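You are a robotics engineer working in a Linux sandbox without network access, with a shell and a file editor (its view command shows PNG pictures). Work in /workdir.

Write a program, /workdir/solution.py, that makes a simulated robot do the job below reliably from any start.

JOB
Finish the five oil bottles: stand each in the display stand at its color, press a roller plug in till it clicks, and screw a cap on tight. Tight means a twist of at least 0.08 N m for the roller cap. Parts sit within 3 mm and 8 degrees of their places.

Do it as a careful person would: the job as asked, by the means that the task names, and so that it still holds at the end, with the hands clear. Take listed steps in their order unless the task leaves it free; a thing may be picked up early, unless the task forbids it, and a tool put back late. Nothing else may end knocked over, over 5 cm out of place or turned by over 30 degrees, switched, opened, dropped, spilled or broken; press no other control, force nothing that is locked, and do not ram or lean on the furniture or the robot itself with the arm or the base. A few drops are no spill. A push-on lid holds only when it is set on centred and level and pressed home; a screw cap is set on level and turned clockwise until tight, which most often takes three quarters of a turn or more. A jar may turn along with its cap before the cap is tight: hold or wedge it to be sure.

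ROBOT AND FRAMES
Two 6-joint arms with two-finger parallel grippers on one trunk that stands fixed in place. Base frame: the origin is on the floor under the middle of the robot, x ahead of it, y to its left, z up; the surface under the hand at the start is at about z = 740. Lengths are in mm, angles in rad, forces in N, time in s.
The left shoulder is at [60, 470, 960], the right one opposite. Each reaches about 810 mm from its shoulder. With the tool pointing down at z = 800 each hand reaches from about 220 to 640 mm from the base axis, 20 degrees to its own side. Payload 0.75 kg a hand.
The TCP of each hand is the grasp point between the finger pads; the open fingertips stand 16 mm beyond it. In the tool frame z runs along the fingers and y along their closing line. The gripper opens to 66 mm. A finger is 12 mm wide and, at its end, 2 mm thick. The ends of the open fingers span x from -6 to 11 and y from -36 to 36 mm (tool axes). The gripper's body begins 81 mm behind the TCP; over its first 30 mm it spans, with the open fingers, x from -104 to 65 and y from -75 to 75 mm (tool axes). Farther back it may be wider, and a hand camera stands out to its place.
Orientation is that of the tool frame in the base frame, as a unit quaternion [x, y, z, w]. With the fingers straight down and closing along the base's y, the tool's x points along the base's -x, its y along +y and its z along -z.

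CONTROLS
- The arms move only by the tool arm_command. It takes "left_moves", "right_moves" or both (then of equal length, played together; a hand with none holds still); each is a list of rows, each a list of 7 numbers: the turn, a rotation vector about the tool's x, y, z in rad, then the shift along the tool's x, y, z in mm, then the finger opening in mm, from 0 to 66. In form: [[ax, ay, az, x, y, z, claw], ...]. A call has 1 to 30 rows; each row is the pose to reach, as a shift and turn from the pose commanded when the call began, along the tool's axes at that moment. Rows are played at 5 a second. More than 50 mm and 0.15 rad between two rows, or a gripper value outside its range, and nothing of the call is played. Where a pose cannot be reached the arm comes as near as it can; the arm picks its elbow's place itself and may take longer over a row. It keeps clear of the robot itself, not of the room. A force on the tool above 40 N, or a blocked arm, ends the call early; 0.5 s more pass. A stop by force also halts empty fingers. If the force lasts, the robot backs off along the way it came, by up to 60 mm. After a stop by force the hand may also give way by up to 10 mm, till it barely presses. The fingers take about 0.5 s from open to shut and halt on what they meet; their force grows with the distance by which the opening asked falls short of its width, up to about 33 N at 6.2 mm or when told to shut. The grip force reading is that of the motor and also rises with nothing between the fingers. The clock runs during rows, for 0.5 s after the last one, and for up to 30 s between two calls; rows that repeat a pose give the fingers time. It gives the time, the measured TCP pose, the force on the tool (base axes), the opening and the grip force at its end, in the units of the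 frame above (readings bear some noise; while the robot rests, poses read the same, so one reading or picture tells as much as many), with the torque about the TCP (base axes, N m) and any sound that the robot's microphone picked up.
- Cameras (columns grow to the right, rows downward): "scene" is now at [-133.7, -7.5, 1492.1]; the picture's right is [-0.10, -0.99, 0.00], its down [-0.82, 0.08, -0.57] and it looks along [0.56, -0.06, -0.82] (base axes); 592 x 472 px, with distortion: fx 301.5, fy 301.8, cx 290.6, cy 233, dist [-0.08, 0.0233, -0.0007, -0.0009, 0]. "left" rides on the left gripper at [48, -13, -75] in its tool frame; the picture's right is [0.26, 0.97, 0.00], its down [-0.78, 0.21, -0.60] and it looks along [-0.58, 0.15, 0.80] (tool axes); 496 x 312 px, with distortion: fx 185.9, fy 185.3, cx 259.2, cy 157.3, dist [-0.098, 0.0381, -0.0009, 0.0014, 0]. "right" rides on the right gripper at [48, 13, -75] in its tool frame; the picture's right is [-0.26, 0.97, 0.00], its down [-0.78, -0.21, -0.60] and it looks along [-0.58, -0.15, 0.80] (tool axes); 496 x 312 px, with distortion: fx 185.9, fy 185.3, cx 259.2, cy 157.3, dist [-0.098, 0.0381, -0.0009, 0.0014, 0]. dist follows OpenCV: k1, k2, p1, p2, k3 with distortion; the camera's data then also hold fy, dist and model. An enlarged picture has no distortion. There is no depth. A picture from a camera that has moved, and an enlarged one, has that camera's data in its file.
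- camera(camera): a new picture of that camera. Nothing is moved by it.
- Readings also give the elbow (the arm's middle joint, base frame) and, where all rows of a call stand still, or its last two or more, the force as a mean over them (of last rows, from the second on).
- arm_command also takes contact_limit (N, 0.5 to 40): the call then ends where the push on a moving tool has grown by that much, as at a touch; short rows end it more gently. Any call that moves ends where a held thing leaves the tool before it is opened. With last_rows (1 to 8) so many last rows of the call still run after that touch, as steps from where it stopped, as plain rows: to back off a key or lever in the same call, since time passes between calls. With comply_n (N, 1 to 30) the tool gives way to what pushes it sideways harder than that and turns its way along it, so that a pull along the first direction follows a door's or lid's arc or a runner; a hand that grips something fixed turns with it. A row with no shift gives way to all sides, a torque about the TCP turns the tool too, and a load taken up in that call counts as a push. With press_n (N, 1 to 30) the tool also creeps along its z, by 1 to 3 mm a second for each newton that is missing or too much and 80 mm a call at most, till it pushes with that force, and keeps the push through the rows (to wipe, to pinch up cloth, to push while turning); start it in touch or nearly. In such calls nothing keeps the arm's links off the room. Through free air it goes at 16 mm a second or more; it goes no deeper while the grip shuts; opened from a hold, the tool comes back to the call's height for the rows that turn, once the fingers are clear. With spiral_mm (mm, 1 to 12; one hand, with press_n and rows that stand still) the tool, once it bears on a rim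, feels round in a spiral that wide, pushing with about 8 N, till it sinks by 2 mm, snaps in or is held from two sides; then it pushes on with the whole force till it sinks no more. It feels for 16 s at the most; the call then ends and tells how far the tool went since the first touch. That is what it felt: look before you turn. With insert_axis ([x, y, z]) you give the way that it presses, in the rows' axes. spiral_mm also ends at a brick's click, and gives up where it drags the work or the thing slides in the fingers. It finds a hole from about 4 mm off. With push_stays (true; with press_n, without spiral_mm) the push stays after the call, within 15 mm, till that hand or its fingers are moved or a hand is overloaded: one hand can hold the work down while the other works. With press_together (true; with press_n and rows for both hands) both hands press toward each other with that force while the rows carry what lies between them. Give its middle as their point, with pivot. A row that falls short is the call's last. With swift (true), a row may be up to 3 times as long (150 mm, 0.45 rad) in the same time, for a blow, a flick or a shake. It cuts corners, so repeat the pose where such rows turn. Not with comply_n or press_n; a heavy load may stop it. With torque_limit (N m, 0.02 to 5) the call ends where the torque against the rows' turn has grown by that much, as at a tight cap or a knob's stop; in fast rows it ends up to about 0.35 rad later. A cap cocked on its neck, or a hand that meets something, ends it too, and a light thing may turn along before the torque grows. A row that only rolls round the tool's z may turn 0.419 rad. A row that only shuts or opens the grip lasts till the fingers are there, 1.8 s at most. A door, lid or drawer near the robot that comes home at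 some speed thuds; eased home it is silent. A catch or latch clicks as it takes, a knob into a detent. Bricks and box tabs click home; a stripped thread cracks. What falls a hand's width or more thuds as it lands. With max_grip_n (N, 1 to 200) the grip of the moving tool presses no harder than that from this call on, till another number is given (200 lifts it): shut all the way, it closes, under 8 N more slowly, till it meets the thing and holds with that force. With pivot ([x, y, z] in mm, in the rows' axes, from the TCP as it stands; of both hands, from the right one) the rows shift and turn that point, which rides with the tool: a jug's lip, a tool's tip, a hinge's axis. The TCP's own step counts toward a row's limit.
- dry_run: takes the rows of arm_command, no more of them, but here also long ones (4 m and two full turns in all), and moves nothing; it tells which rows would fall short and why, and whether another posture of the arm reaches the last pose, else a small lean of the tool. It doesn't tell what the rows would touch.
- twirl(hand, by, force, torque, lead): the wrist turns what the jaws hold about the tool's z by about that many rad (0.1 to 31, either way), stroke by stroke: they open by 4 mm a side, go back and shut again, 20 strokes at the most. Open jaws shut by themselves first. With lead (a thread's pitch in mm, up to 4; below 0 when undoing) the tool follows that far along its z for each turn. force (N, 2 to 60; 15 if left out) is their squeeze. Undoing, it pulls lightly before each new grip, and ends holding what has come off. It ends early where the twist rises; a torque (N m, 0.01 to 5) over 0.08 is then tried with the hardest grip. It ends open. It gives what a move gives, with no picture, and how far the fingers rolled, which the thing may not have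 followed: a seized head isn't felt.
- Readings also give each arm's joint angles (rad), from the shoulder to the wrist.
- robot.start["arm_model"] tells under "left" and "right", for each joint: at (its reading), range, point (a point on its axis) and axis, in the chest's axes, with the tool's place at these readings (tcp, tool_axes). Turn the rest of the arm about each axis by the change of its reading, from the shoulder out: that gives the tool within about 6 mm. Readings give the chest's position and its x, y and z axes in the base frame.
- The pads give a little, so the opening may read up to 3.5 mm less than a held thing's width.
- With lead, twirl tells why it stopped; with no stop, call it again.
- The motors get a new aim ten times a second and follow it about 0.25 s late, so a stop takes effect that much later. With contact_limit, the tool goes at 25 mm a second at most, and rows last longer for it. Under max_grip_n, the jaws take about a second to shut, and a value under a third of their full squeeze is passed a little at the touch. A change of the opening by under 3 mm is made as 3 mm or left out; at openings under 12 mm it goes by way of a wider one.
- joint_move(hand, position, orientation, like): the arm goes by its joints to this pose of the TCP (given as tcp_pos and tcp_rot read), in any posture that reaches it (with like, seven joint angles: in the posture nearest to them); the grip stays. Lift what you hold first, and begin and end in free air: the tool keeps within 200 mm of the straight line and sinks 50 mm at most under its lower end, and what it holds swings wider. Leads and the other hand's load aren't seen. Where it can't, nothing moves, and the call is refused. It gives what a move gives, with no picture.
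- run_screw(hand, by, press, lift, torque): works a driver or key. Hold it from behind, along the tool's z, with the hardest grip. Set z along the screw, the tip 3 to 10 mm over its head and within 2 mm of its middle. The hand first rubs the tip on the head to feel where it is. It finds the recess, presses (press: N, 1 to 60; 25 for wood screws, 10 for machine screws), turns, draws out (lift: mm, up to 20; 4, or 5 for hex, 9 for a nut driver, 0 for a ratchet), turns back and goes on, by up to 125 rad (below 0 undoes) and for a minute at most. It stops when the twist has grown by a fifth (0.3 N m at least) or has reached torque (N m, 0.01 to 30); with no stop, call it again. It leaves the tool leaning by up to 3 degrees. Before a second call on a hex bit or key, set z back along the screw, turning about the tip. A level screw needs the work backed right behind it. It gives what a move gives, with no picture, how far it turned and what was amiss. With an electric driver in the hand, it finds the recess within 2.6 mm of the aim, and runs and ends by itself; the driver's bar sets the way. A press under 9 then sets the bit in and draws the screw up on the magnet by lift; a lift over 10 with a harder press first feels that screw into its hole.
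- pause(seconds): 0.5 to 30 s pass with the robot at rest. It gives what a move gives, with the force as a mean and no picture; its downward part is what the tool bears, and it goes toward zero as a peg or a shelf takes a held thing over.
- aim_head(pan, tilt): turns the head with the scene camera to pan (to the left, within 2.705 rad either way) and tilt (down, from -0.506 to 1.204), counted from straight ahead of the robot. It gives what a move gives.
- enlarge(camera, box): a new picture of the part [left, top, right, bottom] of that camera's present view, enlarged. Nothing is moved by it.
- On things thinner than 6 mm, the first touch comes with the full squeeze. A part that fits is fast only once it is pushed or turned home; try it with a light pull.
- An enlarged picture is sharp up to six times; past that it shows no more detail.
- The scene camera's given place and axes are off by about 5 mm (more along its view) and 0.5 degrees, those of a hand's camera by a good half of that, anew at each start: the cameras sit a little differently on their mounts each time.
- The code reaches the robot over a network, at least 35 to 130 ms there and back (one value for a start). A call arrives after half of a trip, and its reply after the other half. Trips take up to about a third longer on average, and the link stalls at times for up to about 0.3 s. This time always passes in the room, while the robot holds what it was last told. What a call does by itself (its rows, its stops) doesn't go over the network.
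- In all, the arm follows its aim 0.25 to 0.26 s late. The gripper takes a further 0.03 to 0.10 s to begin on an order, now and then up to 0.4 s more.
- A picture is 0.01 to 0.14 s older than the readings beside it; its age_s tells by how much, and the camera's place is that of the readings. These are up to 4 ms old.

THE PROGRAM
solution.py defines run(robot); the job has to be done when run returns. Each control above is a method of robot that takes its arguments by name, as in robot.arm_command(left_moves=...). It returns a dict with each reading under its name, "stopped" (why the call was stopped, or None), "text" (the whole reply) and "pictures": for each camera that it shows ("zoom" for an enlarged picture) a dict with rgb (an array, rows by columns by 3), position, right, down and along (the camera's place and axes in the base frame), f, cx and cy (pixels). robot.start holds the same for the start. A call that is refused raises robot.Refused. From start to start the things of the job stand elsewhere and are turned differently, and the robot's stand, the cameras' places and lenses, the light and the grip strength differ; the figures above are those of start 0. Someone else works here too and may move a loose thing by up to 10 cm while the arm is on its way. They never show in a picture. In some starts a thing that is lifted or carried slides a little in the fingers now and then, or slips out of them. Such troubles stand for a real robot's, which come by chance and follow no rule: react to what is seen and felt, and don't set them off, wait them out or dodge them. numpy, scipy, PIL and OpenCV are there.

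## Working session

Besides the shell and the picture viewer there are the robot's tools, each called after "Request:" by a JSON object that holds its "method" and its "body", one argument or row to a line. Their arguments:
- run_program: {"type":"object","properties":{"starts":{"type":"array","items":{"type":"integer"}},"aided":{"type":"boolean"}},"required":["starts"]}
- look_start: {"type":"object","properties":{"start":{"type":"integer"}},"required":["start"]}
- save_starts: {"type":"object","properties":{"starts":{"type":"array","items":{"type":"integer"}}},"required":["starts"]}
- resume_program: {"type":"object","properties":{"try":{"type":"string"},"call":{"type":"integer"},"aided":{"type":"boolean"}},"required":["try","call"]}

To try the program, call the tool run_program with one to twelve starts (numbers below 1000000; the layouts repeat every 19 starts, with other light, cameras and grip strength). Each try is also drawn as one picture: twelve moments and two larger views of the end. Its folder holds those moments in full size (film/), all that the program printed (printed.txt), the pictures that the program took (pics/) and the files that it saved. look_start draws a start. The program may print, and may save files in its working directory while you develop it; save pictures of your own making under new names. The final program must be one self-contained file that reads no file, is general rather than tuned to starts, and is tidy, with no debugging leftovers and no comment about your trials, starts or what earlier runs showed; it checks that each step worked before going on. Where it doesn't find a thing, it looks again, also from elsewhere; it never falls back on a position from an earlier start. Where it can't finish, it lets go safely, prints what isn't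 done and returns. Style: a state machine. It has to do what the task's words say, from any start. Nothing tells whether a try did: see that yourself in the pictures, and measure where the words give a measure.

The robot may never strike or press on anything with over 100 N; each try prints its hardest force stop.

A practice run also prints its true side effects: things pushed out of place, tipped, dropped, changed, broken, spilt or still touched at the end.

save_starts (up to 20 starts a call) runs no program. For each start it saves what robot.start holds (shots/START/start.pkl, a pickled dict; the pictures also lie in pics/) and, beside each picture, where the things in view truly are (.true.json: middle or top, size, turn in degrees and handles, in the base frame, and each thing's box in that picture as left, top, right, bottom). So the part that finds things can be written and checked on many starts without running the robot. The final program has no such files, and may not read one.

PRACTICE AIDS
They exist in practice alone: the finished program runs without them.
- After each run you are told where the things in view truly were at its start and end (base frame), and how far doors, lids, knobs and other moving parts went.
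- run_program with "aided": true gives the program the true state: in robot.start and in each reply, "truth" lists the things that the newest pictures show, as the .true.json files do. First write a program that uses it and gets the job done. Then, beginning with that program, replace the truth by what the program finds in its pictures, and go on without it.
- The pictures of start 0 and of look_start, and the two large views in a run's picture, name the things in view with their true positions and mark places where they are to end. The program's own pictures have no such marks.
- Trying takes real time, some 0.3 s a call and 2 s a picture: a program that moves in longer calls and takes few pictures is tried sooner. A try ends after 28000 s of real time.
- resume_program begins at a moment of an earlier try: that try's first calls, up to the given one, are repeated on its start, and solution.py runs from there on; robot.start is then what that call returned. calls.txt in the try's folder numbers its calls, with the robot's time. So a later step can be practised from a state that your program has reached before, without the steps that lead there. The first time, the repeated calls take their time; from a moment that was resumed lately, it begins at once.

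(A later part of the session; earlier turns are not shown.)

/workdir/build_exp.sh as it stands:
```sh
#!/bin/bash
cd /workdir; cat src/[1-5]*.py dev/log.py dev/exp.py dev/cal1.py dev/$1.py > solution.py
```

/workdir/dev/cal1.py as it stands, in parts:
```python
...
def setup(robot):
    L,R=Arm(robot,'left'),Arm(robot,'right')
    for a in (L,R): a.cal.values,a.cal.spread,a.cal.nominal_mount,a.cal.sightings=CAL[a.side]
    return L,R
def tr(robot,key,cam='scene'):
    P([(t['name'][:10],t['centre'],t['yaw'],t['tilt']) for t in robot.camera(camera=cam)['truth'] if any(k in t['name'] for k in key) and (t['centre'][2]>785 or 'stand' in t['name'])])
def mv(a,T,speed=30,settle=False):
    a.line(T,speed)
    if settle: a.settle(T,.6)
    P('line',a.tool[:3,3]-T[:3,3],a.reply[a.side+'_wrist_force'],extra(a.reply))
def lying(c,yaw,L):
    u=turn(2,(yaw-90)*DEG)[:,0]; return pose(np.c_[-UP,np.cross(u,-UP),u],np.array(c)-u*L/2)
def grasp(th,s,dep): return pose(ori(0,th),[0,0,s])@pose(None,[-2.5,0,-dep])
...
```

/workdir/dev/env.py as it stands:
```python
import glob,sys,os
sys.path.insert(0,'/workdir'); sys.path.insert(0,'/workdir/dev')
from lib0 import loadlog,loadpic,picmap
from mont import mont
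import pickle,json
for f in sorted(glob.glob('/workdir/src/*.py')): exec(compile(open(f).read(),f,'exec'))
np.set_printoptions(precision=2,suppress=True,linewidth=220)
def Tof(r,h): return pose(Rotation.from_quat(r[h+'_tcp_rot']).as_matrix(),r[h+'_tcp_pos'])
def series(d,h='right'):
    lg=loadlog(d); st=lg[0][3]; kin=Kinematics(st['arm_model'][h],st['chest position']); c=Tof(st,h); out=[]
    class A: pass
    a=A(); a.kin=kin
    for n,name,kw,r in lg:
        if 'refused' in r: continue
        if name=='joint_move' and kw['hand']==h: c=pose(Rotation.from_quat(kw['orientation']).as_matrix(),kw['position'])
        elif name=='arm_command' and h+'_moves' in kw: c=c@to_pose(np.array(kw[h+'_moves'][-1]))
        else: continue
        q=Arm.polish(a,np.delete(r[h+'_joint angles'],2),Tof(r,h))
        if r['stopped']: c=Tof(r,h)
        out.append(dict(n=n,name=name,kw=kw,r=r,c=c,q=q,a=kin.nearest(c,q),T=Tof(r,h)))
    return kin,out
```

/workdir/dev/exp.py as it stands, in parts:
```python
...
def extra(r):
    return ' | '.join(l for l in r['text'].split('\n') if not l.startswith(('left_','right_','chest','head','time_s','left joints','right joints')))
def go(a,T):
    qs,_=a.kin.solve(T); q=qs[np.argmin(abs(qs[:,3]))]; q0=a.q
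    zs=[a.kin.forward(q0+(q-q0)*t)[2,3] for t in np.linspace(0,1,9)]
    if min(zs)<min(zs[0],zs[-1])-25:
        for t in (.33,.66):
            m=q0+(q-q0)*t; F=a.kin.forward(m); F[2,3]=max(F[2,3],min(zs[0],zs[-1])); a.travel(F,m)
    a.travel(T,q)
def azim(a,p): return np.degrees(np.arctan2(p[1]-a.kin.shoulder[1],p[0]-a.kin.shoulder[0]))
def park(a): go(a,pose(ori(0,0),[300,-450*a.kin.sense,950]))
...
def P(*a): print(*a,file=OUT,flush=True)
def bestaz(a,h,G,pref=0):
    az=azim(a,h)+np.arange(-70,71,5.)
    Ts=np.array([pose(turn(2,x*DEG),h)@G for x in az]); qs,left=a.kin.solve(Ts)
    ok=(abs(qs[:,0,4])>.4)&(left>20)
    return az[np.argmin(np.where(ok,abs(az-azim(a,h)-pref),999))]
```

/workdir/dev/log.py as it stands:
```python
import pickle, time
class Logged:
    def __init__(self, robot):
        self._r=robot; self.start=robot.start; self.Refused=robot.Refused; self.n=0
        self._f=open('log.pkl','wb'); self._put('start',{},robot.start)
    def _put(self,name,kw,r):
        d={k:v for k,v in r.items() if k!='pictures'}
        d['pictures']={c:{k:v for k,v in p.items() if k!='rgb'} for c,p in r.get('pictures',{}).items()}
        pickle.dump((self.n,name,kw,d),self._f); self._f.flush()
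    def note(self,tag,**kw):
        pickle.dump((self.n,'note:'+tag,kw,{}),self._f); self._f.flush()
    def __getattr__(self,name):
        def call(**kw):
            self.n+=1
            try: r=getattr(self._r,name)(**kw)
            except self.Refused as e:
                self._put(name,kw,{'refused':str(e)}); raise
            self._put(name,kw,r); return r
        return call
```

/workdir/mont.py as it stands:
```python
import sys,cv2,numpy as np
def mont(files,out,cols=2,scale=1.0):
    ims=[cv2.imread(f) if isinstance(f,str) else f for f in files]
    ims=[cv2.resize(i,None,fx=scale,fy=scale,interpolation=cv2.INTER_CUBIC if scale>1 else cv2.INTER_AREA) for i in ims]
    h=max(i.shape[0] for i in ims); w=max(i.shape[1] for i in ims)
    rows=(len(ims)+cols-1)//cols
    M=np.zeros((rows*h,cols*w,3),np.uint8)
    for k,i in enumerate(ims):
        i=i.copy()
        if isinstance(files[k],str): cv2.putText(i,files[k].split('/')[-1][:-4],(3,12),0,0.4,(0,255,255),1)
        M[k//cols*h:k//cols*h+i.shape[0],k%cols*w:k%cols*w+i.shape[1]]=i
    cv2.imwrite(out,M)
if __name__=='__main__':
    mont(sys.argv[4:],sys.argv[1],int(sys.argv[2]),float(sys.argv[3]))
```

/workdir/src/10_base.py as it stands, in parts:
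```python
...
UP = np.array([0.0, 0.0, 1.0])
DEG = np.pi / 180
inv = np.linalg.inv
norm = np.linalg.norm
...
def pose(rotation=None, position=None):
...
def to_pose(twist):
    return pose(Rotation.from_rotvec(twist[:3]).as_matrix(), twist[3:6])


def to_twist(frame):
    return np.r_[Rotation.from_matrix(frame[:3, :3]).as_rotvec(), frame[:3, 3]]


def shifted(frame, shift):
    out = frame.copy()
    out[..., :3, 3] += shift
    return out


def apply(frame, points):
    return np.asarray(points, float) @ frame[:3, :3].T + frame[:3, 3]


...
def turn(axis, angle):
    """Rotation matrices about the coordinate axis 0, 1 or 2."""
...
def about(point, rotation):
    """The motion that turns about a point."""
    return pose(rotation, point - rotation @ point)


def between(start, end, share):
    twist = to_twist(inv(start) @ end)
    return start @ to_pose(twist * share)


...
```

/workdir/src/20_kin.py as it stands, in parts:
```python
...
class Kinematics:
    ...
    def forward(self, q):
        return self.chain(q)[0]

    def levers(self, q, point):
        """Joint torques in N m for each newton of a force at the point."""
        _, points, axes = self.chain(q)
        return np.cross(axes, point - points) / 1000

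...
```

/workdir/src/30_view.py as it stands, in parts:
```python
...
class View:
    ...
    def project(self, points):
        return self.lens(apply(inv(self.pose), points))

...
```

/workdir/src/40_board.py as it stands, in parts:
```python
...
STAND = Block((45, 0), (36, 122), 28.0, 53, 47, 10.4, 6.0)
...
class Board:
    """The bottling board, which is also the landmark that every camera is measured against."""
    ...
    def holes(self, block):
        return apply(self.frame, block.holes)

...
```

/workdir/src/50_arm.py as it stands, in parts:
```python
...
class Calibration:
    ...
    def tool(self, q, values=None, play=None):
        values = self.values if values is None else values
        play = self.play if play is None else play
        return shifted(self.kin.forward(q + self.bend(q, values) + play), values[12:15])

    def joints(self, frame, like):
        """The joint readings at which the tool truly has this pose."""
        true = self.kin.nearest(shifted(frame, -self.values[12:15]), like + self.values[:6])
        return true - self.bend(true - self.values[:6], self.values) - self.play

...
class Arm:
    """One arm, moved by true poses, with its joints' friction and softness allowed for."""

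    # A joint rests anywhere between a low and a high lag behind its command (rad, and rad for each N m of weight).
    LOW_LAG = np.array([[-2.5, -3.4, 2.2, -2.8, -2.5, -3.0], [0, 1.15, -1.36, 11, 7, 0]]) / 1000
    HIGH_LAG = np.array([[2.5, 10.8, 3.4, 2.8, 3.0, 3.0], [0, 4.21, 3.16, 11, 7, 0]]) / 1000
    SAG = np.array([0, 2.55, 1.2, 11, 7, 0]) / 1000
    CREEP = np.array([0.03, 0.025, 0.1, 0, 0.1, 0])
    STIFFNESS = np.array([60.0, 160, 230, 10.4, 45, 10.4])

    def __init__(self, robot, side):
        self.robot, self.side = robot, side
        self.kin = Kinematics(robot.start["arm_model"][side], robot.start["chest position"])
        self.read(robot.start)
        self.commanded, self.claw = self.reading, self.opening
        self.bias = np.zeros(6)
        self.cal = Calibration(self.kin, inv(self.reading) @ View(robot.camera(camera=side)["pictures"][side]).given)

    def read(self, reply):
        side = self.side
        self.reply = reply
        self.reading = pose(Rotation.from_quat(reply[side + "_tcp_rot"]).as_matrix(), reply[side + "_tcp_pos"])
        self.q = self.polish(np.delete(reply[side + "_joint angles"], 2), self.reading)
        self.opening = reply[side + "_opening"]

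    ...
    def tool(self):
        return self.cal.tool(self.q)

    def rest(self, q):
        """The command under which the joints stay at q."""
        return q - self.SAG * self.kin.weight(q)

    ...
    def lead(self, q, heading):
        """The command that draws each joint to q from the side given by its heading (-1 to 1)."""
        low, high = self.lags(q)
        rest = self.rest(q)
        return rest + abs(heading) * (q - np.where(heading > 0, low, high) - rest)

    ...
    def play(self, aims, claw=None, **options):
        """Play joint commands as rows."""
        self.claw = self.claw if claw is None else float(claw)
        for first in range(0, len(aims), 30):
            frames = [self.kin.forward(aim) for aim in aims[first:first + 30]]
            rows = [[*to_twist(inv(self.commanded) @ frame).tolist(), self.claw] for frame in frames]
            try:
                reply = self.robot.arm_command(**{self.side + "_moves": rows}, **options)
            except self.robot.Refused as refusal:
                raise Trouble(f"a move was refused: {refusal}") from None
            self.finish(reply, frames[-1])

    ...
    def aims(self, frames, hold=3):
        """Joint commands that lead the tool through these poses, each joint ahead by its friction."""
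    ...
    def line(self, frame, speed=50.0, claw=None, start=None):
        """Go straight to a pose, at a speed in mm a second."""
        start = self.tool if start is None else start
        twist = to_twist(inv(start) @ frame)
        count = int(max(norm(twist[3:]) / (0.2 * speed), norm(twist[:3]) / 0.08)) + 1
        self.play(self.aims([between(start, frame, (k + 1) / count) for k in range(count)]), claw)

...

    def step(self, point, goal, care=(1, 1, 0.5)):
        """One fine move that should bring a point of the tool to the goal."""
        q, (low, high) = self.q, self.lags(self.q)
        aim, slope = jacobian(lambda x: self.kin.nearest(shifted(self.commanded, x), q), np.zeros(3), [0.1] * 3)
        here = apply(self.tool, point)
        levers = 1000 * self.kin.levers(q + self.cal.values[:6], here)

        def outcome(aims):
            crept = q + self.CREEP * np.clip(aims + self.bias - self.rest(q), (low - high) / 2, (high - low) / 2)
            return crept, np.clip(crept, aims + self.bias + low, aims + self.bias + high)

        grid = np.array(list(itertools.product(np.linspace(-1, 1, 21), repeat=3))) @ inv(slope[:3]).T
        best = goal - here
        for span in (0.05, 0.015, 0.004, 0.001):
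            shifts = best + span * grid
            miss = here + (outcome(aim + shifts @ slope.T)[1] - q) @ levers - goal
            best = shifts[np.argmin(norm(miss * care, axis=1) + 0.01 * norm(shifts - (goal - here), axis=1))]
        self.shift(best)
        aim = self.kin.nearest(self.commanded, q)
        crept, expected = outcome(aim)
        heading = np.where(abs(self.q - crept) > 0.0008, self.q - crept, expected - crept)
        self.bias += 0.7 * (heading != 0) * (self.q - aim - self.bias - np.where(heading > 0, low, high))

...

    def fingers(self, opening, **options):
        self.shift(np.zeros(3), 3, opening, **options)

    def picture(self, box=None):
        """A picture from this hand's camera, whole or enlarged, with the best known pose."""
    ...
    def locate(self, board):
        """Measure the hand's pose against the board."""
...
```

Request:
{"method": "resume_program", "body": {
  "try": "runs/006_start1",
  "call": 133
}}

```text
start 1: the program ran to its end; ended at 299 s after 99 calls; force stops 0; side effects: none; picture: runs/018_start1/film.png
truly, at the start (base frame, mm): lavender blend bottle middle [308.0, 154.0, 783.0], turned 16.0 degrees; mint blend bottle middle [405.0, 263.0, 783.0], turned 121.0 degrees; rose blend bottle middle [380.0, 6.0, 783.0], turned -163.0 degrees; lemon blend bottle middle [331.0, 240.0, 783.0], turned -94.0 degrees; juniper blend bottle middle [410.0, 189.0, 783.0], turned 103.0 degrees; roller plug middle [370.0, -64.0, 756.0], turned -65.0 degrees; roller cap middle [426.0, -158.0, 759.0], turned -6.0 degrees; roller plug middle [397.0, -116.0, 756.0], turned -97.0 degrees; roller cap middle [437.0, -235.0, 765.0], turned 0.0 degrees; roller plug middle [327.0, -191.0,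 756.0], turned -21.0 degrees; roller cap middle [437.0, -285.0, 765.0], turned 0.0 degrees; roller plug middle [406.0, -210.0, 756.0], turned 88.0 degrees; roller cap middle [529.0, -192.0, 759.0], turned -27.0 degrees; roller plug middle [352.0, -345.0, 747.0], turned -125.0 degrees; roller cap middle [594.0, -251.0, 750.0], turned 88.0 degrees; display stand middle [482.0, -10.0, 763.0], turned -90.0 degrees
truly, at the end (base frame, mm): lavender blend bottle middle [308.0, 154.0, 783.0], turned 16.0 degrees; mint blend bottle middle [494.0, 35.0, 791.0], turned 106.0 degrees; rose blend bottle middle [494.0, -12.0, 791.0], turned -154.0 degrees; lemon blend bottle middle [495.0, -59.0, 791.0], turned -105.0 degrees; juniper blend bottle middle [410.0, 189.0, 783.0], turned 103.0 degrees; roller plug middle [370.0, -64.0, 756.0], turned -65.0 degrees; roller cap middle [426.0, -158.0, 759.0], turned -6.0 degrees; roller plug middle [397.0, -116.0, 756.0], turned -97.0 degrees; roller cap middle [437.0, -235.0, 765.0], turned 0.0 degrees; roller plug middle [327.0, -191.0, 756.0], turned -21.0 degrees; roller cap middle [437.0, -285.0, 765.0], turned 0.0 degrees; roller plug middle [406.0, -210.0, 756.0], turned 88.0 degrees; roller cap middle [529.0, -192.0, 759.0], turned -27.0 degrees; roller plug middle [352.0, -345.0, 747.0], turned -125.0 degrees; roller cap middle [594.0, -251.0, 750.0], turned 88.0 degrees; display stand middle [486.0, -12.0, 763.0], turned -90.0 degrees
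```

```bash
cd /workdir && cat $(ls -d runs/* | tail -1)/out.txt
```

```text
plain 17.80000000000001
[[ 0.5 -0.0 -0.0 -0.1  0.5  0.4 -0.4 -0.3 -0.0  0.1  0.2  0.0  0.4  0.3]
 [24.5 26.3 25.8 25.6 24.2 24.1 24.3 24.4 23.7 23.9 24.1 24.2 23.5 23.5]
 [ 5.4  2.5  3.5  4.3  6.2  6.8  6.1  5.6  6.3  5.5  4.9  4.4  4.8  4.2]
 [-5.9 -1.6 -4.6 -2.4  0.1 -2.9  1.9 -1.2  0.8 -2.2  0.0 -2.9 -0.9 -3.8]
 [-1.3  1.8  1.3  1.2  0.8  0.5  0.4  0.6  1.2  1.8  2.0  2.3  2.9  3.4]
 [-3.2  1.9  2.0  1.8  1.3  1.2 -0.7 -0.6  1.4  1.5  0.8  0.6  1.0  0.9]]
plain 18.0
[[-0.0 -1.1 -0.3  1.0 -1.0 -1.4 -2.8 -1.9 -0.2 -1.9 -1.8 -1.2  0.2 -1.8]
 [ 7.4  7.3  9.4  6.8  7.1  6.3  6.2  6.8  6.7  7.4  3.3  6.2  9.6  6.0]
 [13.9 12.5  8.5 12.3 14.9 15.9 18.3 16.0 17.9 15.9 19.5 13.7  9.1 13.2]
 [-7.8 -2.7 -6.2 -7.5 -1.2 -4.0  1.2 -2.0 -5.8  0.7 -2.1 -6.4 -1.6 -2.6]
 [-0.4  4.8  6.0  0.1  0.8 -0.8 -3.4 -3.2 -6.0 -4.5 -9.7  2.5  5.6 -1.3]
 [ 0.4 -0.9 -0.3  5.2  0.7  3.3 -3.1 -2.9  3.0 -3.0 -2.2 -0.4  2.3  0.1]]
jm 12.599999999999994
[[-0.9 -1.7 -3.3 -3.5 -1.9 -1.3 -2.9 -2.0 -3.5 -2.2 -2.0 -4.1 -2.3 -3.1]
 [ 6.8  8.8  7.3  7.6  8.5  7.6  8.1  7.3  6.3  6.7  5.1  5.3  3.0  9.8]
 [14.3 13.2 15.0 14.1 13.5 12.8 13.4 13.8 15.1 14.9 15.2 19.8 19.5 10.3]
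 [-7.7 -4.8  3.9 -1.2 -6.3 -3.8 -4.4 -3.9 -0.4 -3.6 -5.4 -0.5 -2.8 -0.3]
 [ 0.2  0.6  0.9  1.0 -1.2  4.2  1.5 -2.1  1.1 -0.8 -3.6 -4.8 -6.4  5.5]
 [-0.2  0.1 -8.2 -6.1 -2.2 -0.6  0.2 -6.8 -5.8 -2.9 -0.1 -4.6 -0.6  0.5]]
comply 18.00000000000003
[[-3.1 -3.1 -2.2 -2.4 -4.0 -2.5 -2.2 -2.6 -2.2 -3.5 -1.5 -1.6 -2.8 -1.5]
 [ 4.2  6.4  5.6  5.1  3.8  5.1  3.9  3.3  7.6 10.0 10.0  5.9  7.6  7.3]
 [16.3 18.3 19.9 21.0 20.8 19.4 23.2 23.6 15.0 10.8  8.4 13.7 15.2 16.1]
 [-1.7  5.1 -0.8 -0.8  5.2 -1.3 -2.9 -2.9 -4.5  0.3 -5.4 -6.9 -3.2  3.4]
 [-3.9 -3.3 -7.6 -8.1 -5.4 -7.2 -11.2 -9.1 -4.1  4.6  5.6 -3.5 -1.9 -1.1]
 [-6.4 -4.8 -1.2 -1.3 -8.3 -4.0 -2.5 -1.4  1.9 -9.7 -3.3 -3.2 -4.8 -4.4]]
one 12.599999999999966
[[-2.1 -2.7 -2.7 -0.9 -3.4 -3.9 -2.8 -2.5 -4.1 -5.0 -2.3 -1.9 -2.6 -0.7]
 [ 5.7  7.6  7.1  9.5  7.2  6.9  3.2  0.2  8.4  5.0  6.9  4.0  3.7  6.7]
 [18.9 14.2 16.0 12.2 14.5 18.3 21.7 23.9 12.7 17.6 18.7 20.9 18.8 17.0]
 [-5.8 -0.1 -3.6 -3.5  1.3 -1.4 -2.9 -5.5  1.0  2.8 -1.9 -6.2 -2.1 -6.5]
 [-6.0  0.4 -2.2  1.3 -0.9 -5.6 -9.4 -9.5 -0.1 -7.8 -7.3 -12.3 -6.7 -2.7]
 [-2.3 -5.6 -2.1  1.8 -7.8 -7.1 -1.4  0.0 -2.5 -9.8 -2.1 -0.6 -1.4  2.9]]
pivot 18.0
[[-1.1 -2.3 -1.4 -1.7 -2.1 -2.7 -2.8 -1.0 -2.5 -0.4 -2.1 -2.5 -0.5 -2.4]
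 [ 6.2 12.4  7.5  5.2  6.9  5.3  5.8  7.7  6.4  5.4  5.2  5.8  8.1 11.3]
 [16.9  5.6 12.5 15.3 17.1 19.2 20.2 16.2 17.9 19.5 21.8 20.3 12.8  7.5]
 [-8.9 -1.2 -3.1 -2.6  3.1  0.6 -1.3 -3.4 -0.1 -3.5 -2.2 -1.1 -7.2  4.3]
 [-3.4  8.3  0.7 -3.5 -2.0 -3.7 -4.7 -3.7 -4.9 -6.6 -9.3 -8.8 -0.9  3.2]
 [ 1.9 -2.1  1.0 -6.3 -4.8 -4.1 -1.5  3.0 -4.8  0.5 -1.7 -0.8  4.3 -5.8]]
```

```bash
cd /workdir && cat > /tmp/a.py <<'E'
exec(open('/workdir/dev/env.py').read())
kin,S=series('runs/018_start1')
S=[s for p,s in zip(S,S[1:]) if abs(s['a'][1]-p['a'][1]-.008)<.001]; print(len(S))
lag=np.mean([s['q']-s['a'] for s in S],0)
C=np.array([s['c'] for s in S]); H=np.array([kin.forward(s['q']-lag) for s in S])
np.set_printoptions(formatter={'float':lambda x:'%4.1f'%x})
e=Rotation.from_matrix(H[:,:3,:3]@C[:,:3,:3].transpose(0,2,1)).as_rotvec()*1000
print('pos',(H-C)[:,:3,3].std(0),'rot',e.std(0))
for k in range(3): print(e[:,k].reshape(5,-1))
for k in range(3): print((H-C)[:,k,3].reshape(5,-1))
E
python3 /tmp/a.py
```

```text
70
pos [ 0.5  0.4  0.7] rot [ 2.5  2.9  1.9]
[[-3.2 -3.2 -4.7 -0.1 -0.3 -0.3  1.2  0.3  0.3  2.6  5.4 -3.8 -1.6  1.9]
 [-3.7 -2.7 -0.6 -2.7 -3.0 -3.8 -2.9 -1.6 -1.8 -1.6  1.2  0.3  3.1 -2.2]
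 [ 1.3  2.8  3.0  2.8  3.4  2.1  2.7  1.4  1.0 -4.5 -5.2 -0.2 -1.8  1.4]
 [-1.2 -1.4 -1.5 -1.6 -0.2 -0.7  3.2  2.8  1.3  5.1  1.6  3.5  3.6 -2.1]
 [-2.5 -4.0  0.0  0.7  1.1  0.6 -0.2  0.8  1.0  1.3  2.0  3.2 -1.5  1.8]]
[[-2.3  3.3  0.4 -1.6  3.7  1.6  2.9 -0.2 -1.6  1.1 -4.4 -0.8  4.9 -0.7]
 [-2.3  0.8  4.4  1.1 -2.4  2.5  1.3 -3.4  1.8 -0.7 -3.7  0.7 -2.3  6.1]
 [-3.3  5.3  0.1  0.1  2.6 -1.7 -3.3 -1.5 -1.1  2.9  0.0 -6.3 -0.9  4.9]
 [-3.4  1.8 -0.3  2.6  1.2 -1.3 -3.1 -5.0  3.0 -2.4 -0.7 -7.1 -2.4 -0.6]
 [-3.4  5.0  1.1 -3.7  4.4  1.9  1.9  1.2  0.4 -1.1 -1.2 -0.5 -1.3  5.0]]
[[ 1.1 -0.2  0.9 -2.0 -1.7 -3.6 -0.8  0.8 -1.8  0.2  0.1  0.7 -1.6 -1.6]
 [ 0.7 -1.0  2.4  1.7  1.2 -0.3 -2.3  4.6  1.4  1.0 -1.0 -0.4 -1.6 -3.5]
 [ 2.6 -0.4 -1.1 -1.2  1.6  1.0  0.5 -1.0 -3.2  4.9  2.7  2.7  2.0  1.1]
 [ 1.1  1.7 -0.3 -2.0  2.7  2.3 -1.2 -1.5 -2.5  2.4 -0.4 -0.5 -1.4 -2.1]
 [-0.8 -1.0 -1.9  4.1  1.0  0.5 -1.5 -3.2  1.4 -0.4 -0.7 -2.2 -2.8  1.6]]
[[-0.4 -0.7 -0.3 -0.6 -0.9 -0.3 -0.3 -0.1 -0.4 -0.2  0.3 -0.2 -1.2  0.2]
 [-0.0  0.1 -0.4  0.4  0.5 -0.5  0.5  0.4  0.2  0.1  0.7  0.4  0.2  0.0]
 [ 0.5 -0.6 -0.2 -0.2 -0.2  0.1  0.0 -0.1  0.6  0.2  0.2  0.8  0.4 -1.2]
 [ 0.3 -0.0  0.3 -0.4  0.2  0.7  0.4  0.3  0.8  1.3  0.1  0.8  0.4 -0.4]
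 [ 0.2  0.3 -0.1  0.1 -0.9 -0.4 -0.2 -0.4 -0.1 -0.7 -0.1  0.1  0.0 -0.2]]
[[ 0.5  0.1  0.5  1.1  0.3 -0.1 -0.3  0.2  0.5  0.6  0.6 -0.2  1.1  0.5]
 [-0.0 -0.0 -0.2 -0.6 -0.1 -0.1 -0.7  0.2 -0.7 -0.2  0.1 -1.0 -0.0 -0.4]
 [-0.2 -0.0  0.1 -0.1 -0.5 -0.0 -0.2 -0.7  0.1 -0.5  0.1  0.4 -0.4  0.5]
 [-0.3 -0.1 -0.4  0.5 -0.2 -0.7 -0.4 -0.7 -0.3 -0.2  0.1  0.2  0.0 -0.1]
 [-0.2  0.2  0.4  0.5  0.2 -0.3 -0.7  0.4  0.0  0.5 -0.1  0.0  0.5  1.1]]
[[ 0.1  0.2  0.3  1.1 -0.2  0.1 -0.5 -0.1 -0.5 -0.3  1.4  0.7  0.0  1.3]
 [ 0.3 -0.6 -0.5 -0.3 -0.3 -0.0 -0.3  0.3  0.2  0.2  1.3 -0.4  1.2 -0.6]
 [ 1.5 -0.7 -0.4 -0.4  0.2  0.1 -0.2 -0.3 -0.1 -0.8 -0.0  1.4 -0.4 -0.6]
 [-0.2 -0.2 -0.4 -0.8 -0.0 -0.8  0.6  1.6 -0.1  0.9 -0.8  0.6  1.1 -0.5]
 [-0.0 -0.7  0.4  1.3 -0.7 -0.3 -1.0 -0.7 -0.4 -0.2 -0.7 -0.5  0.0 -0.2]]
```

```bash
cd /workdir && python3 - <<'E'
s=open('src/50_arm.py').read()
a=s.index("    def step(self, point"); b=s.index("    def fingers(")
s=s[:a]+'''    def step(self, frame):
        goal = self.cal.joints(frame, self.q)
        self.play([self.lead(goal, np.clip((goal - self.q) / 0.0008, -1, 1))] * 3)

    def settle(self, frame, within=0.8, tries=4):
        for _ in range(tries):
            if norm(self.tool[:3, 3] - frame[:3, 3]) < within:
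                return
            self.step(frame)

'''+s[b:]
s=s.replace("        self.bias = np.zeros(6)\n","").replace("    CREEP = np.array([0.03, 0.025, 0.1, 0, 0.1, 0])\n","")
open('src/50_arm.py','w').write(s)
E
cat >> dev/exp.py <<'E'
def truth(robot,name,near):
    ts=[t for t in robot.camera(camera='scene')['truth'] if name in t['name']]
    return min(ts,key=lambda t:norm(np.subtract(t['centre'],near)))
def press(a,pt,forces,stop='click'):
    q0=a.q.copy(); p0=apply(a.tool,pt); lev=a.kin.levers(q0+a.cal.values[:6],p0); extra_=np.zeros(6)
    for f in forces:
        tq=lev@(-f*UP)
        a.play([a.lead(q0,np.clip(tq/1.0,-1,1))+tq/a.STIFFNESS+extra_]*4)
        d=apply(a.tool,pt)-p0
        q1=a.cal.joints(shifted(a.cal.tool(q0),[0,0,d[2]]),q0)
        P(f,d,(a.q-q1)*1000,a.reply[a.side+'_mean force'],extra(a.reply))
        extra_+=0.7*(q1-a.q)
        if stop in a.reply['text']: break
    return q1
E
cat > dev/e5.py <<'E'
def run(robot):
    robot=Logged(robot); L,R=setup(robot); np.set_printoptions(formatter={'float':lambda x:'%4.1f'%x})
    board=Board(pose(None,[437,-10,749]))
    m=abs(board.points[:,2]-777)<.1; board.points[m]+=[4,-2,0]
    G=grasp(55,17,12)
    for c,k,off in (([397,-116,756.2],3,[0,0,0]),([327,-191,756.2],2,[0,0,0])):
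        t=truth(robot,'plug',c); c=np.r_[t['centre'][:2],756.2]
        g=lying(c,t['yaw'],23)@G
        go(R,shifted(g,[0,0,130])); R.fingers(30); mv(R,shifted(g,[0,0,25])); v=R.locate(board); P(v.matches,v.share)
        mv(R,g,20,True); R.fingers(0); P(R.opening); mv(R,shifted(g,[0,0,130]))
        h=board.holes(STAND)[k]+[4,-2,0]; h[2]=826
        g=pose(turn(2,bestaz(R,h,G,-5)*DEG),h+off)@G
        go(R,shifted(g,[0,0,50])); mv(R,shifted(g,[0,0,5])); t=R.tool; v=R.locate(board); P(v.matches,v.share,R.tool[:3,3]-t[:3,3],R.q)
        R.settle(shifted(g,[0,0,3]))
        u=v.project(h+[0,0,8]); box=[u[0]-65,u[1]-41,u[0]+65,u[1]+41]; R.picture(box); P(R.tool[:3,3]-g[:3,3])
        for z in (0,-3,-6,-8):
            R.step(shifted(g,[0,0,z])); P(z,R.tool[:3,3]-g[:3,3],R.reply['right_wrist_force'],extra(R.reply))
        R.picture(box)
        q1=press(R,apply(inv(G),[0,0,0]),range(3,34,3))
        R.picture(box)
        R.play([R.rest(q1)]*4); P(R.tool[:3,3]-g[:3,3])
        R.fingers(28); R.picture(box); mv(R,shifted(g,[0,0,50])); park(R); tr(robot,['plug','bottle','stand'])
    robot.pause(seconds=.5)
E
python3 - <<'E'
s=open('/workdir/src/50_arm.py').read()
s=s.replace('''        for first in range(0, len(aims), 30):
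            frames = [self.kin.forward(aim) for aim in aims[first:first + 30]]
''','''        path = [self.commanded]
        for aim in aims:
            start, end = path[-1], self.kin.forward(aim)
            path.extend(stages(start, end, 45, 0.14))
        for first in range(1, len(path), 30):
            frames = path[first:first + 30]
''')
s=s.replace('''        twist = to_twist(inv(start) @ frame)
        count = int(max(norm(twist[3:]) / (0.2 * speed), norm(twist[:3]) / 0.08)) + 1
        self.play(self.aims([between(start, frame, (k + 1) / count) for k in range(count)]), claw)''','''        self.play(self.aims(stages(start, frame, 0.2 * speed, 0.08)), claw)''')
open('/workdir/src/50_arm.py','w').write(s)
s=open('/workdir/src/10_base.py').read()
s=s.replace('''def between(start, end, share):
    twist = to_twist(inv(start) @ end)
    return start @ to_pose(twist * share)
''','''def stages(start, end, length, angle):
    """Evenly spaced poses after start up to end, at most so far apart."""
    twist = to_twist(inv(start) @ end)
    count = int(max(norm(twist[3:]) / length, norm(twist[:3]) / angle)) + 1
    return [start @ to_pose(twist * (k + 1) / count) for k in range(count)]
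''')
open('/workdir/src/10_base.py','w').write(s)
E
cat > show.sh <<'E'
#!/bin/bash
cd /workdir; d=$(ls -d runs/* | tail -1); cat $d/out.txt; tail -1 $d/calls.txt; python3 mont.py /tmp/m.png ${1:-4} ${2:-0.6} $d/pics/*zoom.png
E
./build_exp.sh e5
```

```text
(no output)
```

Request:
{"method": "resume_program", "body": {
  "try": "runs/006_start1",
  "call": 133,
  "aided": true
}}

```text
start 1: the program crashed; ended at 238 s after 25 calls; force stops 0; side effects: roller stand is still touched; picture: runs/019_start1/film.png
truly, at the start (base frame, mm): lavender blend bottle middle [308.0, 154.0, 783.0], turned 16.0 degrees; mint blend bottle middle [405.0, 263.0, 783.0], turned 121.0 degrees; rose blend bottle middle [380.0, 6.0, 783.0], turned -163.0 degrees; lemon blend bottle middle [331.0, 240.0, 783.0], turned -94.0 degrees; juniper blend bottle middle [410.0, 189.0, 783.0], turned 103.0 degrees; roller plug middle [370.0, -64.0, 756.0], turned -65.0 degrees; roller cap middle [426.0, -158.0, 759.0], turned -6.0 degrees; roller plug middle [397.0, -116.0, 756.0], turned -97.0 degrees; roller cap middle [437.0, -235.0, 765.0], turned 0.0 degrees; roller plug middle [327.0, -191.0, 756.0], turned -21.0 degrees; roller cap middle [437.0, -285.0, 765.0], turned 0.0 degrees; roller plug middle [406.0, -210.0, 756.0], turned 88.0 degrees; roller cap middle [529.0, -192.0, 759.0], turned -27.0 degrees; roller plug middle [352.0, -345.0, 747.0], turned -125.0 degrees; roller cap middle [594.0, -251.0, 750.0], turned 88.0 degrees; display stand middle [482.0, -10.0, 763.0], turned -90.0 degrees
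truly, at the end (base frame, mm): lavender blend bottle middle [308.0, 154.0, 783.0], turned 16.0 degrees; mint blend bottle middle [511.0, 38.0, 791.0], turned 105.0 degrees; rose blend bottle middle [507.0, -9.0, 791.0], turned -160.0 degrees; lemon blend bottle middle [503.0, -56.0, 792.0], turned -110.0 degrees; juniper blend bottle middle [410.0, 189.0, 783.0], turned 103.0 degrees; roller plug middle [370.0, -64.0, 756.0], turned -65.0 degrees; roller plug middle [511.0, 38.0, 830.0], turned 116.0 degrees; roller cap middle [437.0, -235.0, 765.0], turned 0.0 degrees; roller plug middle [327.0, -191.0, 756.0], turned -21.0 degrees; roller cap middle [437.0, -285.0, 765.0], turned 0.0 degrees; roller plug middle [406.0, -210.0, 756.0], turned 88.0 degrees; roller cap middle [529.0, -192.0, 759.0], turned -27.0 degrees; roller plug middle [352.0, -345.0, 747.0], turned -125.0 degrees; roller cap middle [594.0, -251.0, 750.0], turned 88.0 degrees; display stand middle [499.0, -8.0, 763.0], turned -95.0 degrees; bottling board middle [437.0, -10.0, 752.0], turned -90.0 degrees
Traceback (most recent call last):
  File "solution.py", line 667, in run
    q1=press(R,apply(inv(G),[0,0,0]),range(3,34,3))
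  File "solution.py", line 621, in press
    a.play([a.lead(q0,np.clip(tq/1.0,-1,1))+tq/a.STIFFNESS+extra_]*4)
    ~~~~~~^^^^^^^^^^^^^^^^^^^^^^^^^^^^^^^^^^^^^^^^^^^^^^^^^^^^^^^^^^^
  File "solution.py", line 476, in play
    self.finish(reply, frames[-1])
    ~~~~~~~~~~~^^^^^^^^^^^^^^^^^^^
  File "solution.py", line 482, in finish
    raise Trouble(f"the {self.side} arm stopped: {reply['stopped']}")
<run_path>.Trouble: the right arm stopped: stopped in row 4 (right hand): the held thing left the tool; the commanded pose is now the measured one
```

```bash
cd /workdir && ./show.sh
```

```text
line [ 0.4 -0.4  0.6] [0.1, 1.4, 4.0] 
125 0.628140703517588
line [ 0.1 -0.5 -0.0] [-4.8, -7.7, 4.6] 
13.7
line [ 0.4  0.2  0.5] [-1.4, -1.3, -7.3] 
line [-0.4 -0.4 -0.9] [1.2, 1.5, 3.2] 
93 0.636986301369863 [ 0.0  0.3 -0.5] [ 1.0  0.8  1.3 -1.3  0.5  1.6]
[-0.5 -0.2  3.5]
0 [-0.0  0.7  0.2] [-7.2, -12.8, 4.6] 
-3 [ 0.4  0.9 -1.5] [2.1, 3.4, 2.8] 
-6 [ 0.7  0.8 -1.9] [2.6, 4.4, 5.1] 
-8 [ 0.7  0.9 -2.2] [0.6, 2.4, 5.5] 
3 [-1.7  0.1 -0.6] [ 2.4 -2.3  1.4 12.6  2.8  0.5] [-0.69, -0.03, 8.95] 
6 [-1.6 -0.1 -2.0] [-0.7 -4.4  2.0 25.6 -3.6 -1.6] [0.38, 1.77, 12.93] 
9 [-3.0 -1.9 -8.0] [-0.4 -9.3  3.3 60.8  0.8 -37.5] [1.02, 1.34, 15.19] heard: snap
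12 [-2.8 -0.9 -7.8] [ 0.6 -7.5  4.5 40.2 -0.1 -5.5] [-1.32, 0.09, 20.58] 
15 [-2.7 -0.7 -8.7] [ 2.1 -5.7  3.0 33.5  3.9 -3.0] [-3.83, -3.93, 25.11] 
158 238.0 s arm_command
```

View /tmp/m.png

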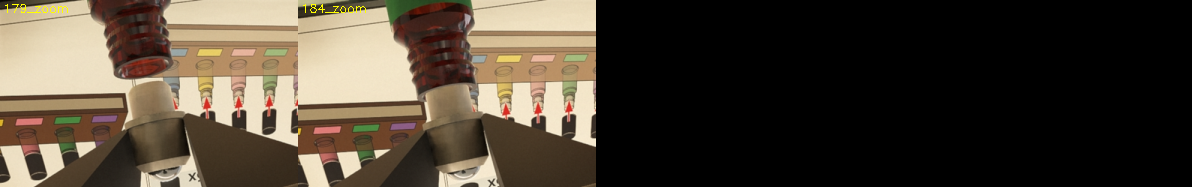

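```bash
cd /workdir && sed -i "s/stop='click'/stop='snap'/" dev/exp.py && sed -i "s/(\[327,-191,756.2\],2,\[0,0,0\]))/([327,-191,756.2],2,[1,-1,0]),([406,-210,756.2],1,[-1.2,-1.2,0]))/; s/range(3,34,3)/range(2,15,2)/" dev/e5.py && ./build_exp.sh e5
```

```text
(no output)
```

Request:
{"method": "resume_program", "body": {
  "try": "runs/006_start1",
  "call": 133,
  "aided": true
}}

```text
start 1: the program ran to its end; ended at 357 s after 111 calls; force stops 0; side effects: none; picture: runs/020_start1/film.png
truly, at the start (base frame, mm): lavender blend bottle middle [308.0, 154.0, 783.0], turned 16.0 degrees; mint blend bottle middle [405.0, 263.0, 783.0], turned 121.0 degrees; rose blend bottle middle [380.0, 6.0, 783.0], turned -163.0 degrees; lemon blend bottle middle [331.0, 240.0, 783.0], turned -94.0 degrees; juniper blend bottle middle [410.0, 189.0, 783.0], turned 103.0 degrees; roller plug middle [370.0, -64.0, 756.0], turned -65.0 degrees; roller cap middle [426.0, -158.0, 759.0], turned -6.0 degrees; roller plug middle [397.0, -116.0, 756.0], turned -97.0 degrees; roller cap middle [437.0, -235.0, 765.0], turned 0.0 degrees; roller plug middle [327.0, -191.0, 756.0], turned -21.0 degrees; roller cap middle [437.0, -285.0, 765.0], turned 0.0 degrees; roller plug middle [406.0, -210.0, 756.0], turned 88.0 degrees; roller cap middle [529.0, -192.0, 759.0], turned -27.0 degrees; roller plug middle [352.0, -345.0, 747.0], turned -125.0 degrees; roller cap middle [594.0, -251.0, 750.0], turned 88.0 degrees; display stand middle [482.0, -10.0, 763.0], turned -90.0 degrees
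truly, at the end (base frame, mm): lavender blend bottle middle [306.0, 157.0, 783.0], turned 15.0 degrees; mint blend bottle middle [491.0, 38.0, 791.0], turned 109.0 degrees; rose blend bottle middle [491.0, -10.0, 791.0], turned -147.0 degrees; lemon blend bottle middle [490.0, -56.0, 791.0], turned -102.0 degrees; juniper blend bottle middle [409.0, 191.0, 783.0], turned 102.0 degrees; roller plug middle [367.0, -63.0, 756.0], turned -65.0 degrees; roller cap middle [422.0, -156.0, 759.0], turned -6.0 degrees; roller plug middle [491.0, 38.0, 831.0], turned 121.0 degrees; roller cap middle [425.0, -205.0, 759.0], turned 19.0 degrees; roller plug middle [320.0, -157.0, 756.0], turned 20.0 degrees; roller cap middle [431.0, -283.0, 765.0], turned -1.0 degrees; roller plug middle [402.0, -209.0, 756.0], turned 88.0 degrees; roller cap middle [524.0, -191.0, 759.0], turned -27.0 degrees; roller plug middle [352.0, -345.0, 747.0], turned -125.0 degrees; roller cap middle [594.0, -251.0, 750.0], turned 88.0 degrees
```

```bash
cd /workdir && ./show.sh
```

```text
line [ 0.2 -1.1 -0.3] [0.2, 1.9, 3.7] 
128 0.6632124352331606
line [ 1.1 -0.2  0.7] [6.5, 10.4, -7.1] 
13.7
line [-0.4  0.5  0.2] [-0.5, -1.4, -7.6] 
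line [-0.0 -0.1 -0.1] [1.0, 3.0, 3.6] 
85 0.5902777777777778 [ 0.0  0.2 -0.5] [ 1.0  0.8  1.3 -1.3  0.5  1.6]
[ 0.8 -0.6  2.6]
0 [-0.6 -0.2 -1.4] [-4.7, -6.2, 2.4] 
-3 [ 0.2  0.6 -1.8] [-6.7, -12.5, 4.0] 
-6 [ 0.1  1.1 -3.1] [1.5, 4.9, 3.9] 
-8 [ 0.8  0.8 -4.0] [-7.4, -12.9, 5.9] 
2 [-0.6 -0.1  0.2] [ 0.8 -1.4  3.0 -3.7 -0.1  6.0] [1.99, 4.36, 6.84] 
4 [-2.8 -1.0 -2.7] [ 1.7 -6.2  1.4 44.7  4.6 -23.8] [-0.84, -1.49, 10.24] 
6 [-2.5 -0.4 -6.0] [ 1.0 -5.5  2.1 34.6  0.0 -14.7] [-0.17, 1.61, 11.86] heard: snap
[ 0.3  0.9 -8.6]
line [ 0.9 -0.2  1.2] [1.2, 0.2, -6.4] 
[('mint blend', [494.0, 35.0, 791.0], 110.0, 0), ('rose blend', [495.0, -12.0, 791.0], -154.0, 0), ('lemon blen', [495.0, -59.0, 791.0], -105.0, 0), ('roller plu', [494.0, 35.0, 831.0], 122.0, 0)]
line [ 0.8  0.4  0.6] [-1.5, 0.9, 4.5] 
66 0.8461538461538461
line [ 5.0  4.4 11.1] [-6.8, -4.6, 19.7] 
0.0
line [ 0.3 -0.8  0.0] [-0.6, -0.6, -7.4] 
line [ 0.0  0.0 -0.4] [2.1, 1.4, 3.5] 
96 0.6037735849056604 [ 1.6 -1.3  0.2] [ 1.0  0.7  1.5 -1.5  0.4  1.8]
[ 0.6 -0.5  2.1]
0 [ 0.3 -0.7 -0.2] [2.3, 3.2, 2.3] 
-3 [-0.1 -1.0 -2.9] [-7.3, -10.9, 4.4] 
-6 [ 0.1 -0.7 -5.9] [-7.7, -9.8, 4.5] 
-8 [ 0.2 -0.3 -8.4] [-6.9, -8.8, 4.1] 
2 [-0.5 -1.5 -2.5] [ 0.4 -2.4  0.2 21.9  4.3 -19.5] [-0.82, -1.71, 7.54] 
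4 [-0.4 -0.5 -2.5] [-1.4 -2.7  3.8  0.8 -3.3 15.0] [1.66, 1.91, 9.5] 
6 [-0.6 -1.4 -2.7] [-0.8 -3.6  3.5 12.5  0.6  2.2] [0.16, -1.93, 12.81] 
8 [-1.4 -1.6 -2.9] [-1.4 -5.9  2.5 34.7 -2.7 -15.8] [-2.55, -5.59, 17.75] 
10 [-1.3 -0.9 -2.9] [-1.2 -5.0  1.6 30.4 -4.2 -11.2] [-3.09, -4.8, 20.62] 
12 [-0.5 -0.7 -3.0] [-1.0 -2.6  0.4 18.6 -1.7 -3.2] [-3.73, -7.15, 24.51] 
14 [-0.3  0.3 -3.2] [-1.0 -1.1  1.4 -0.3 -3.7 21.1] [0.26, -0.52, 25.09] 
[ 0.5 -0.5 -11.0]
line [-0.7  0.0  0.6] [0.2, -0.8, -7.2] 
[('mint blend', [491.0, 37.0, 791.0], 109.0, 0), ('rose blend', [491.0, -10.0, 791.0], -147.0, 0), ('lemon blen', [491.0, -57.0, 791.0], -106.0, 0), ('roller plu', [491.0, 37.0, 831.0], 121.0, 0)]
line [-0.3 -0.7  1.1] [3.6, 2.6, 3.4] 
33 0.25
line [ 2.9  1.7 22.0] [-2.8, -3.5, 29.6] 
0.0
line [-0.3  0.3  0.3] [-2.1, 0.0, -5.9] 
line [-0.6  0.0 -0.4] [1.0, 1.2, 2.8] 
98 0.5833333333333334 [ 1.1 -1.0  0.3] [ 0.9  0.6  1.7 -1.7  0.5  2.0]
[-0.1 -0.0  1.8]
0 [ 0.0  0.5  0.8] [-4.9, -6.2, 4.1] 
-3 [ 0.2  0.0 -4.2] [-1.4, -2.0, 3.5] 
-6 [-0.4 -0.9 -8.0] [-1.9, -0.8, 2.5] 
-8 [-0.4 -1.2 -9.9] [-3.5, -4.8, 4.0] 
2 [ 0.4  0.1  0.6] [-0.1  1.1 -0.1 -7.2  1.3  7.0] [-1.24, 0.09, 8.06] 
4 [-0.8 -0.9  0.4] [-0.0 -2.8 -1.0 27.3 -0.5 -11.1] [-2.01, -3.5, 12.38] 
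6 [-0.4 -0.1  0.4] [-0.6 -1.5 -1.5 17.0 -3.0 -4.7] [-0.87, -1.04, 14.82] 
8 [-0.4  0.1  0.3] [-1.1 -1.5 -2.0 18.1 -4.3 -1.5] [-0.29, -1.05, 18.77] 
10 [-0.2  0.3  0.2] [-0.9 -0.8 -1.6 11.0 -3.3 12.2] [3.12, 2.07, 20.99] 
12 [-0.2  0.4  0.2] [-0.9 -0.8 -0.3  4.0 -3.7 10.8] [4.7, 4.4, 22.86] 
14 [-0.8 -0.7  0.1] [-1.1 -3.5  0.6 20.7 -4.7 -17.1] [3.24, 1.55, 26.5] 
[-0.4 -1.6 -9.2]
line [-0.3  0.0  1.1] [0.2, -1.0, -5.8] 
[('mint blend', [491.0, 38.0, 791.0], 109.0, 0), ('rose blend', [491.0, -10.0, 791.0], -147.0, 0), ('lemon blen', [490.0, -56.0, 791.0], -102.0, 0), ('roller plu', [491.0, 38.0, 831.0], 121.0, 0)]
244 357.1 s pause
```

View /tmp/m.png

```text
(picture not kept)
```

```bash
cd /workdir && sed -n 158,172p runs/020_start1/calls.txt; cat >> dev/exp.py <<'E'
def state(robot,a,h):
    ts=robot.camera(camera=a.side)['truth']
    P('   ',[(t['name'][:10],t['centre'],t['yaw'],t['tilt']) for t in ts if (norm(np.subtract(t['centre'][:2],h[:2]))<25 and 'plug' not in t['name']) or 'stand' in t['name']])
def stroke(a,h,ang,f,G,n=12):
    T0=a.tool; pt=apply(inv(G),[0,0,24]); p0=apply(T0,pt)
    frames=[about(p0,turn(2,-ang*DEG*k/n))@T0 for k in range(n+1)]
    path=[a.q]
    for F in frames: path.append(a.cal.joints(F,path[-1]))
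    aims=[]; heading=np.zeros(6)
    for b,q in zip(path,path[1:]):
        heading=np.clip(heading+(q-b)/.0004,-1,1)
        aims.append(a.lead(q,heading)+a.kin.levers(q+a.cal.values[:6],p0)@(-f*UP)/a.STIFFNESS)
    a.play(aims[:1]*2+aims+aims[-1:]*2)
    P('stroke',f,apply(a.tool,pt)-p0,(a.q-path[-1])*1000,a.reply[a.side+'_mean force'],a.reply[a.side+'_ft_torque'],extra(a.reply))
    a.play([a.rest(path[-1])]*3)
    return frames
E
cat > dev/e9.py <<'E'
def run(robot):
    robot=Logged(robot); L,R=setup(robot); np.set_printoptions(formatter={'float':lambda x:'%4.1f'%x})
    board=Board(pose(None,[437,-10,749]))
    m=abs(board.points[:,2]-777)<.1; board.points[m]+=[4,-2,0]
    G=grasp(35,24,9)
    t=truth(robot,'cap',[437,-285,765]); c=np.r_[t['centre'][:2],749]; P(t)
    g=pose(turn(2,70*DEG),c)@G
    go(R,shifted(g,[0,0,110])); R.fingers(34); mv(R,shifted(g,[0,0,25])); v=R.locate(board); P(v.matches,v.share)
    u=v.project(c+[0,0,16]); R.picture([u[0]-60,u[1]-38,u[0]+60,u[1]+38])
    mv(R,g,20,True); R.fingers(0); P(R.opening); mv(R,shifted(g,[0,0,130]))
    h=np.array([494.3,35,826]); az=azim(R,h)
    g=pose(turn(2,(az+35)*DEG),h)@G
    go(R,shifted(g,[0,0,50])); mv(R,shifted(g,[0,0,20])); t=R.tool; v=R.locate(board); P(v.matches,v.share,R.tool[:3,3]-t[:3,3],R.q)
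    u=v.project(h+[0,0,15]); box=[u[0]-100,u[1]-63,u[0]+100,u[1]+63]; R.picture(box)
    mv(R,shifted(g,[0,0,2]),15)
    for z in (-1,-4,-7,-10,-13):
        R.step(shifted(g,[0,0,z])); P(z,R.tool[:3,3]-g[:3,3],R.reply['right_wrist_force'],extra(R.reply))
    R.picture(box); state(robot,R,h)
    for f in (2,2,2,2,2,2,2,8,8,14,14):
        fr=stroke(R,h,70,f,G)
        R.fingers(31); R.picture(box); state(robot,R,h)
        z=min(fr[0][2,3],R.tool[2,3])
        R.play(R.aims([shifted(about(h,turn(2,-70*DEG*k/10))@g,[0,0,z-g[2,3]]) for k in range(9,-1,-1)]))
        P('back',R.tool[:3,3]-g[:3,3]); R.fingers(0)
    R.fingers(31); mv(R,shifted(g,[0,0,50])); park(R); tr(robot,['cap','bottle','stand'])
E
./build_exp.sh e9
```

```text
158 238.3 s arm_command
159 238.3 s enlarge
160 239.7 s arm_command
161 241.1 s arm_command
162 242.4 s arm_command
163 242.4 s enlarge
164 243.8 s arm_command
165 245.2 s arm_command
166 245.2 s enlarge
167 248.4 s arm_command
168 250.4 s joint_move
169 250.4 s camera
170 250.4 s camera
171 252.5 s joint_move
172 254.5 s arm_command
```

Request:
{"method": "resume_program", "body": {
  "try": "runs/020_start1",
  "call": 168,
  "aided": true
}}

```text
start 1: the program ran to its end; ended at 416 s after 107 calls; force stops 0; side effects: none; picture: runs/021_start1/film.png
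truly, at the start (base frame, mm): lavender blend bottle middle [308.0, 154.0, 783.0], turned 16.0 degrees; mint blend bottle middle [405.0, 263.0, 783.0], turned 121.0 degrees; rose blend bottle middle [380.0, 6.0, 783.0], turned -163.0 degrees; lemon blend bottle middle [331.0, 240.0, 783.0], turned -94.0 degrees; juniper blend bottle middle [410.0, 189.0, 783.0], turned 103.0 degrees; roller plug middle [370.0, -64.0, 756.0], turned -65.0 degrees; roller cap middle [426.0, -158.0, 759.0], turned -6.0 degrees; roller plug middle [397.0, -116.0, 756.0], turned -97.0 degrees; roller cap middle [437.0, -235.0, 765.0], turned 0.0 degrees; roller plug middle [327.0, -191.0, 756.0], turned -21.0 degrees; roller cap middle [437.0, -285.0, 765.0], turned 0.0 degrees; roller plug middle [406.0, -210.0, 756.0], turned 88.0 degrees; roller cap middle [529.0, -192.0, 759.0], turned -27.0 degrees; roller plug middle [352.0, -345.0, 747.0], turned -125.0 degrees; roller cap middle [594.0, -251.0, 750.0], turned 88.0 degrees; display stand middle [482.0, -10.0, 763.0], turned -90.0 degrees
truly, at the end (base frame, mm): lavender blend bottle middle [308.0, 154.0, 783.0], turned 16.0 degrees; mint blend bottle middle [480.0, 76.0, 791.0], turned 155.0 degrees; rose blend bottle middle [517.0, 49.0, 791.0], turned -92.0 degrees; lemon blend bottle middle [555.0, 21.0, 791.0], turned -51.0 degrees; juniper blend bottle middle [410.0, 189.0, 783.0], turned 103.0 degrees; roller plug middle [370.0, -64.0, 756.0], turned -65.0 degrees; roller cap middle [426.0, -158.0, 759.0], turned -6.0 degrees; roller plug middle [479.0, 76.0, 830.0], turned 166.0 degrees; roller cap middle [437.0, -235.0, 765.0], turned 0.0 degrees; roller plug middle [327.0, -190.0, 756.0], turned -21.0 degrees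; roller cap middle [532.0, -261.0, 765.0], turned 1.0 degrees; roller plug middle [406.0, -210.0, 756.0], turned 88.0 degrees; roller cap middle [529.0, -192.0, 759.0], turned -27.0 degrees; roller plug middle [352.0, -345.0, 747.0], turned -125.0 degrees; roller cap middle [594.0, -251.0, 750.0], turned 88.0 degrees
```

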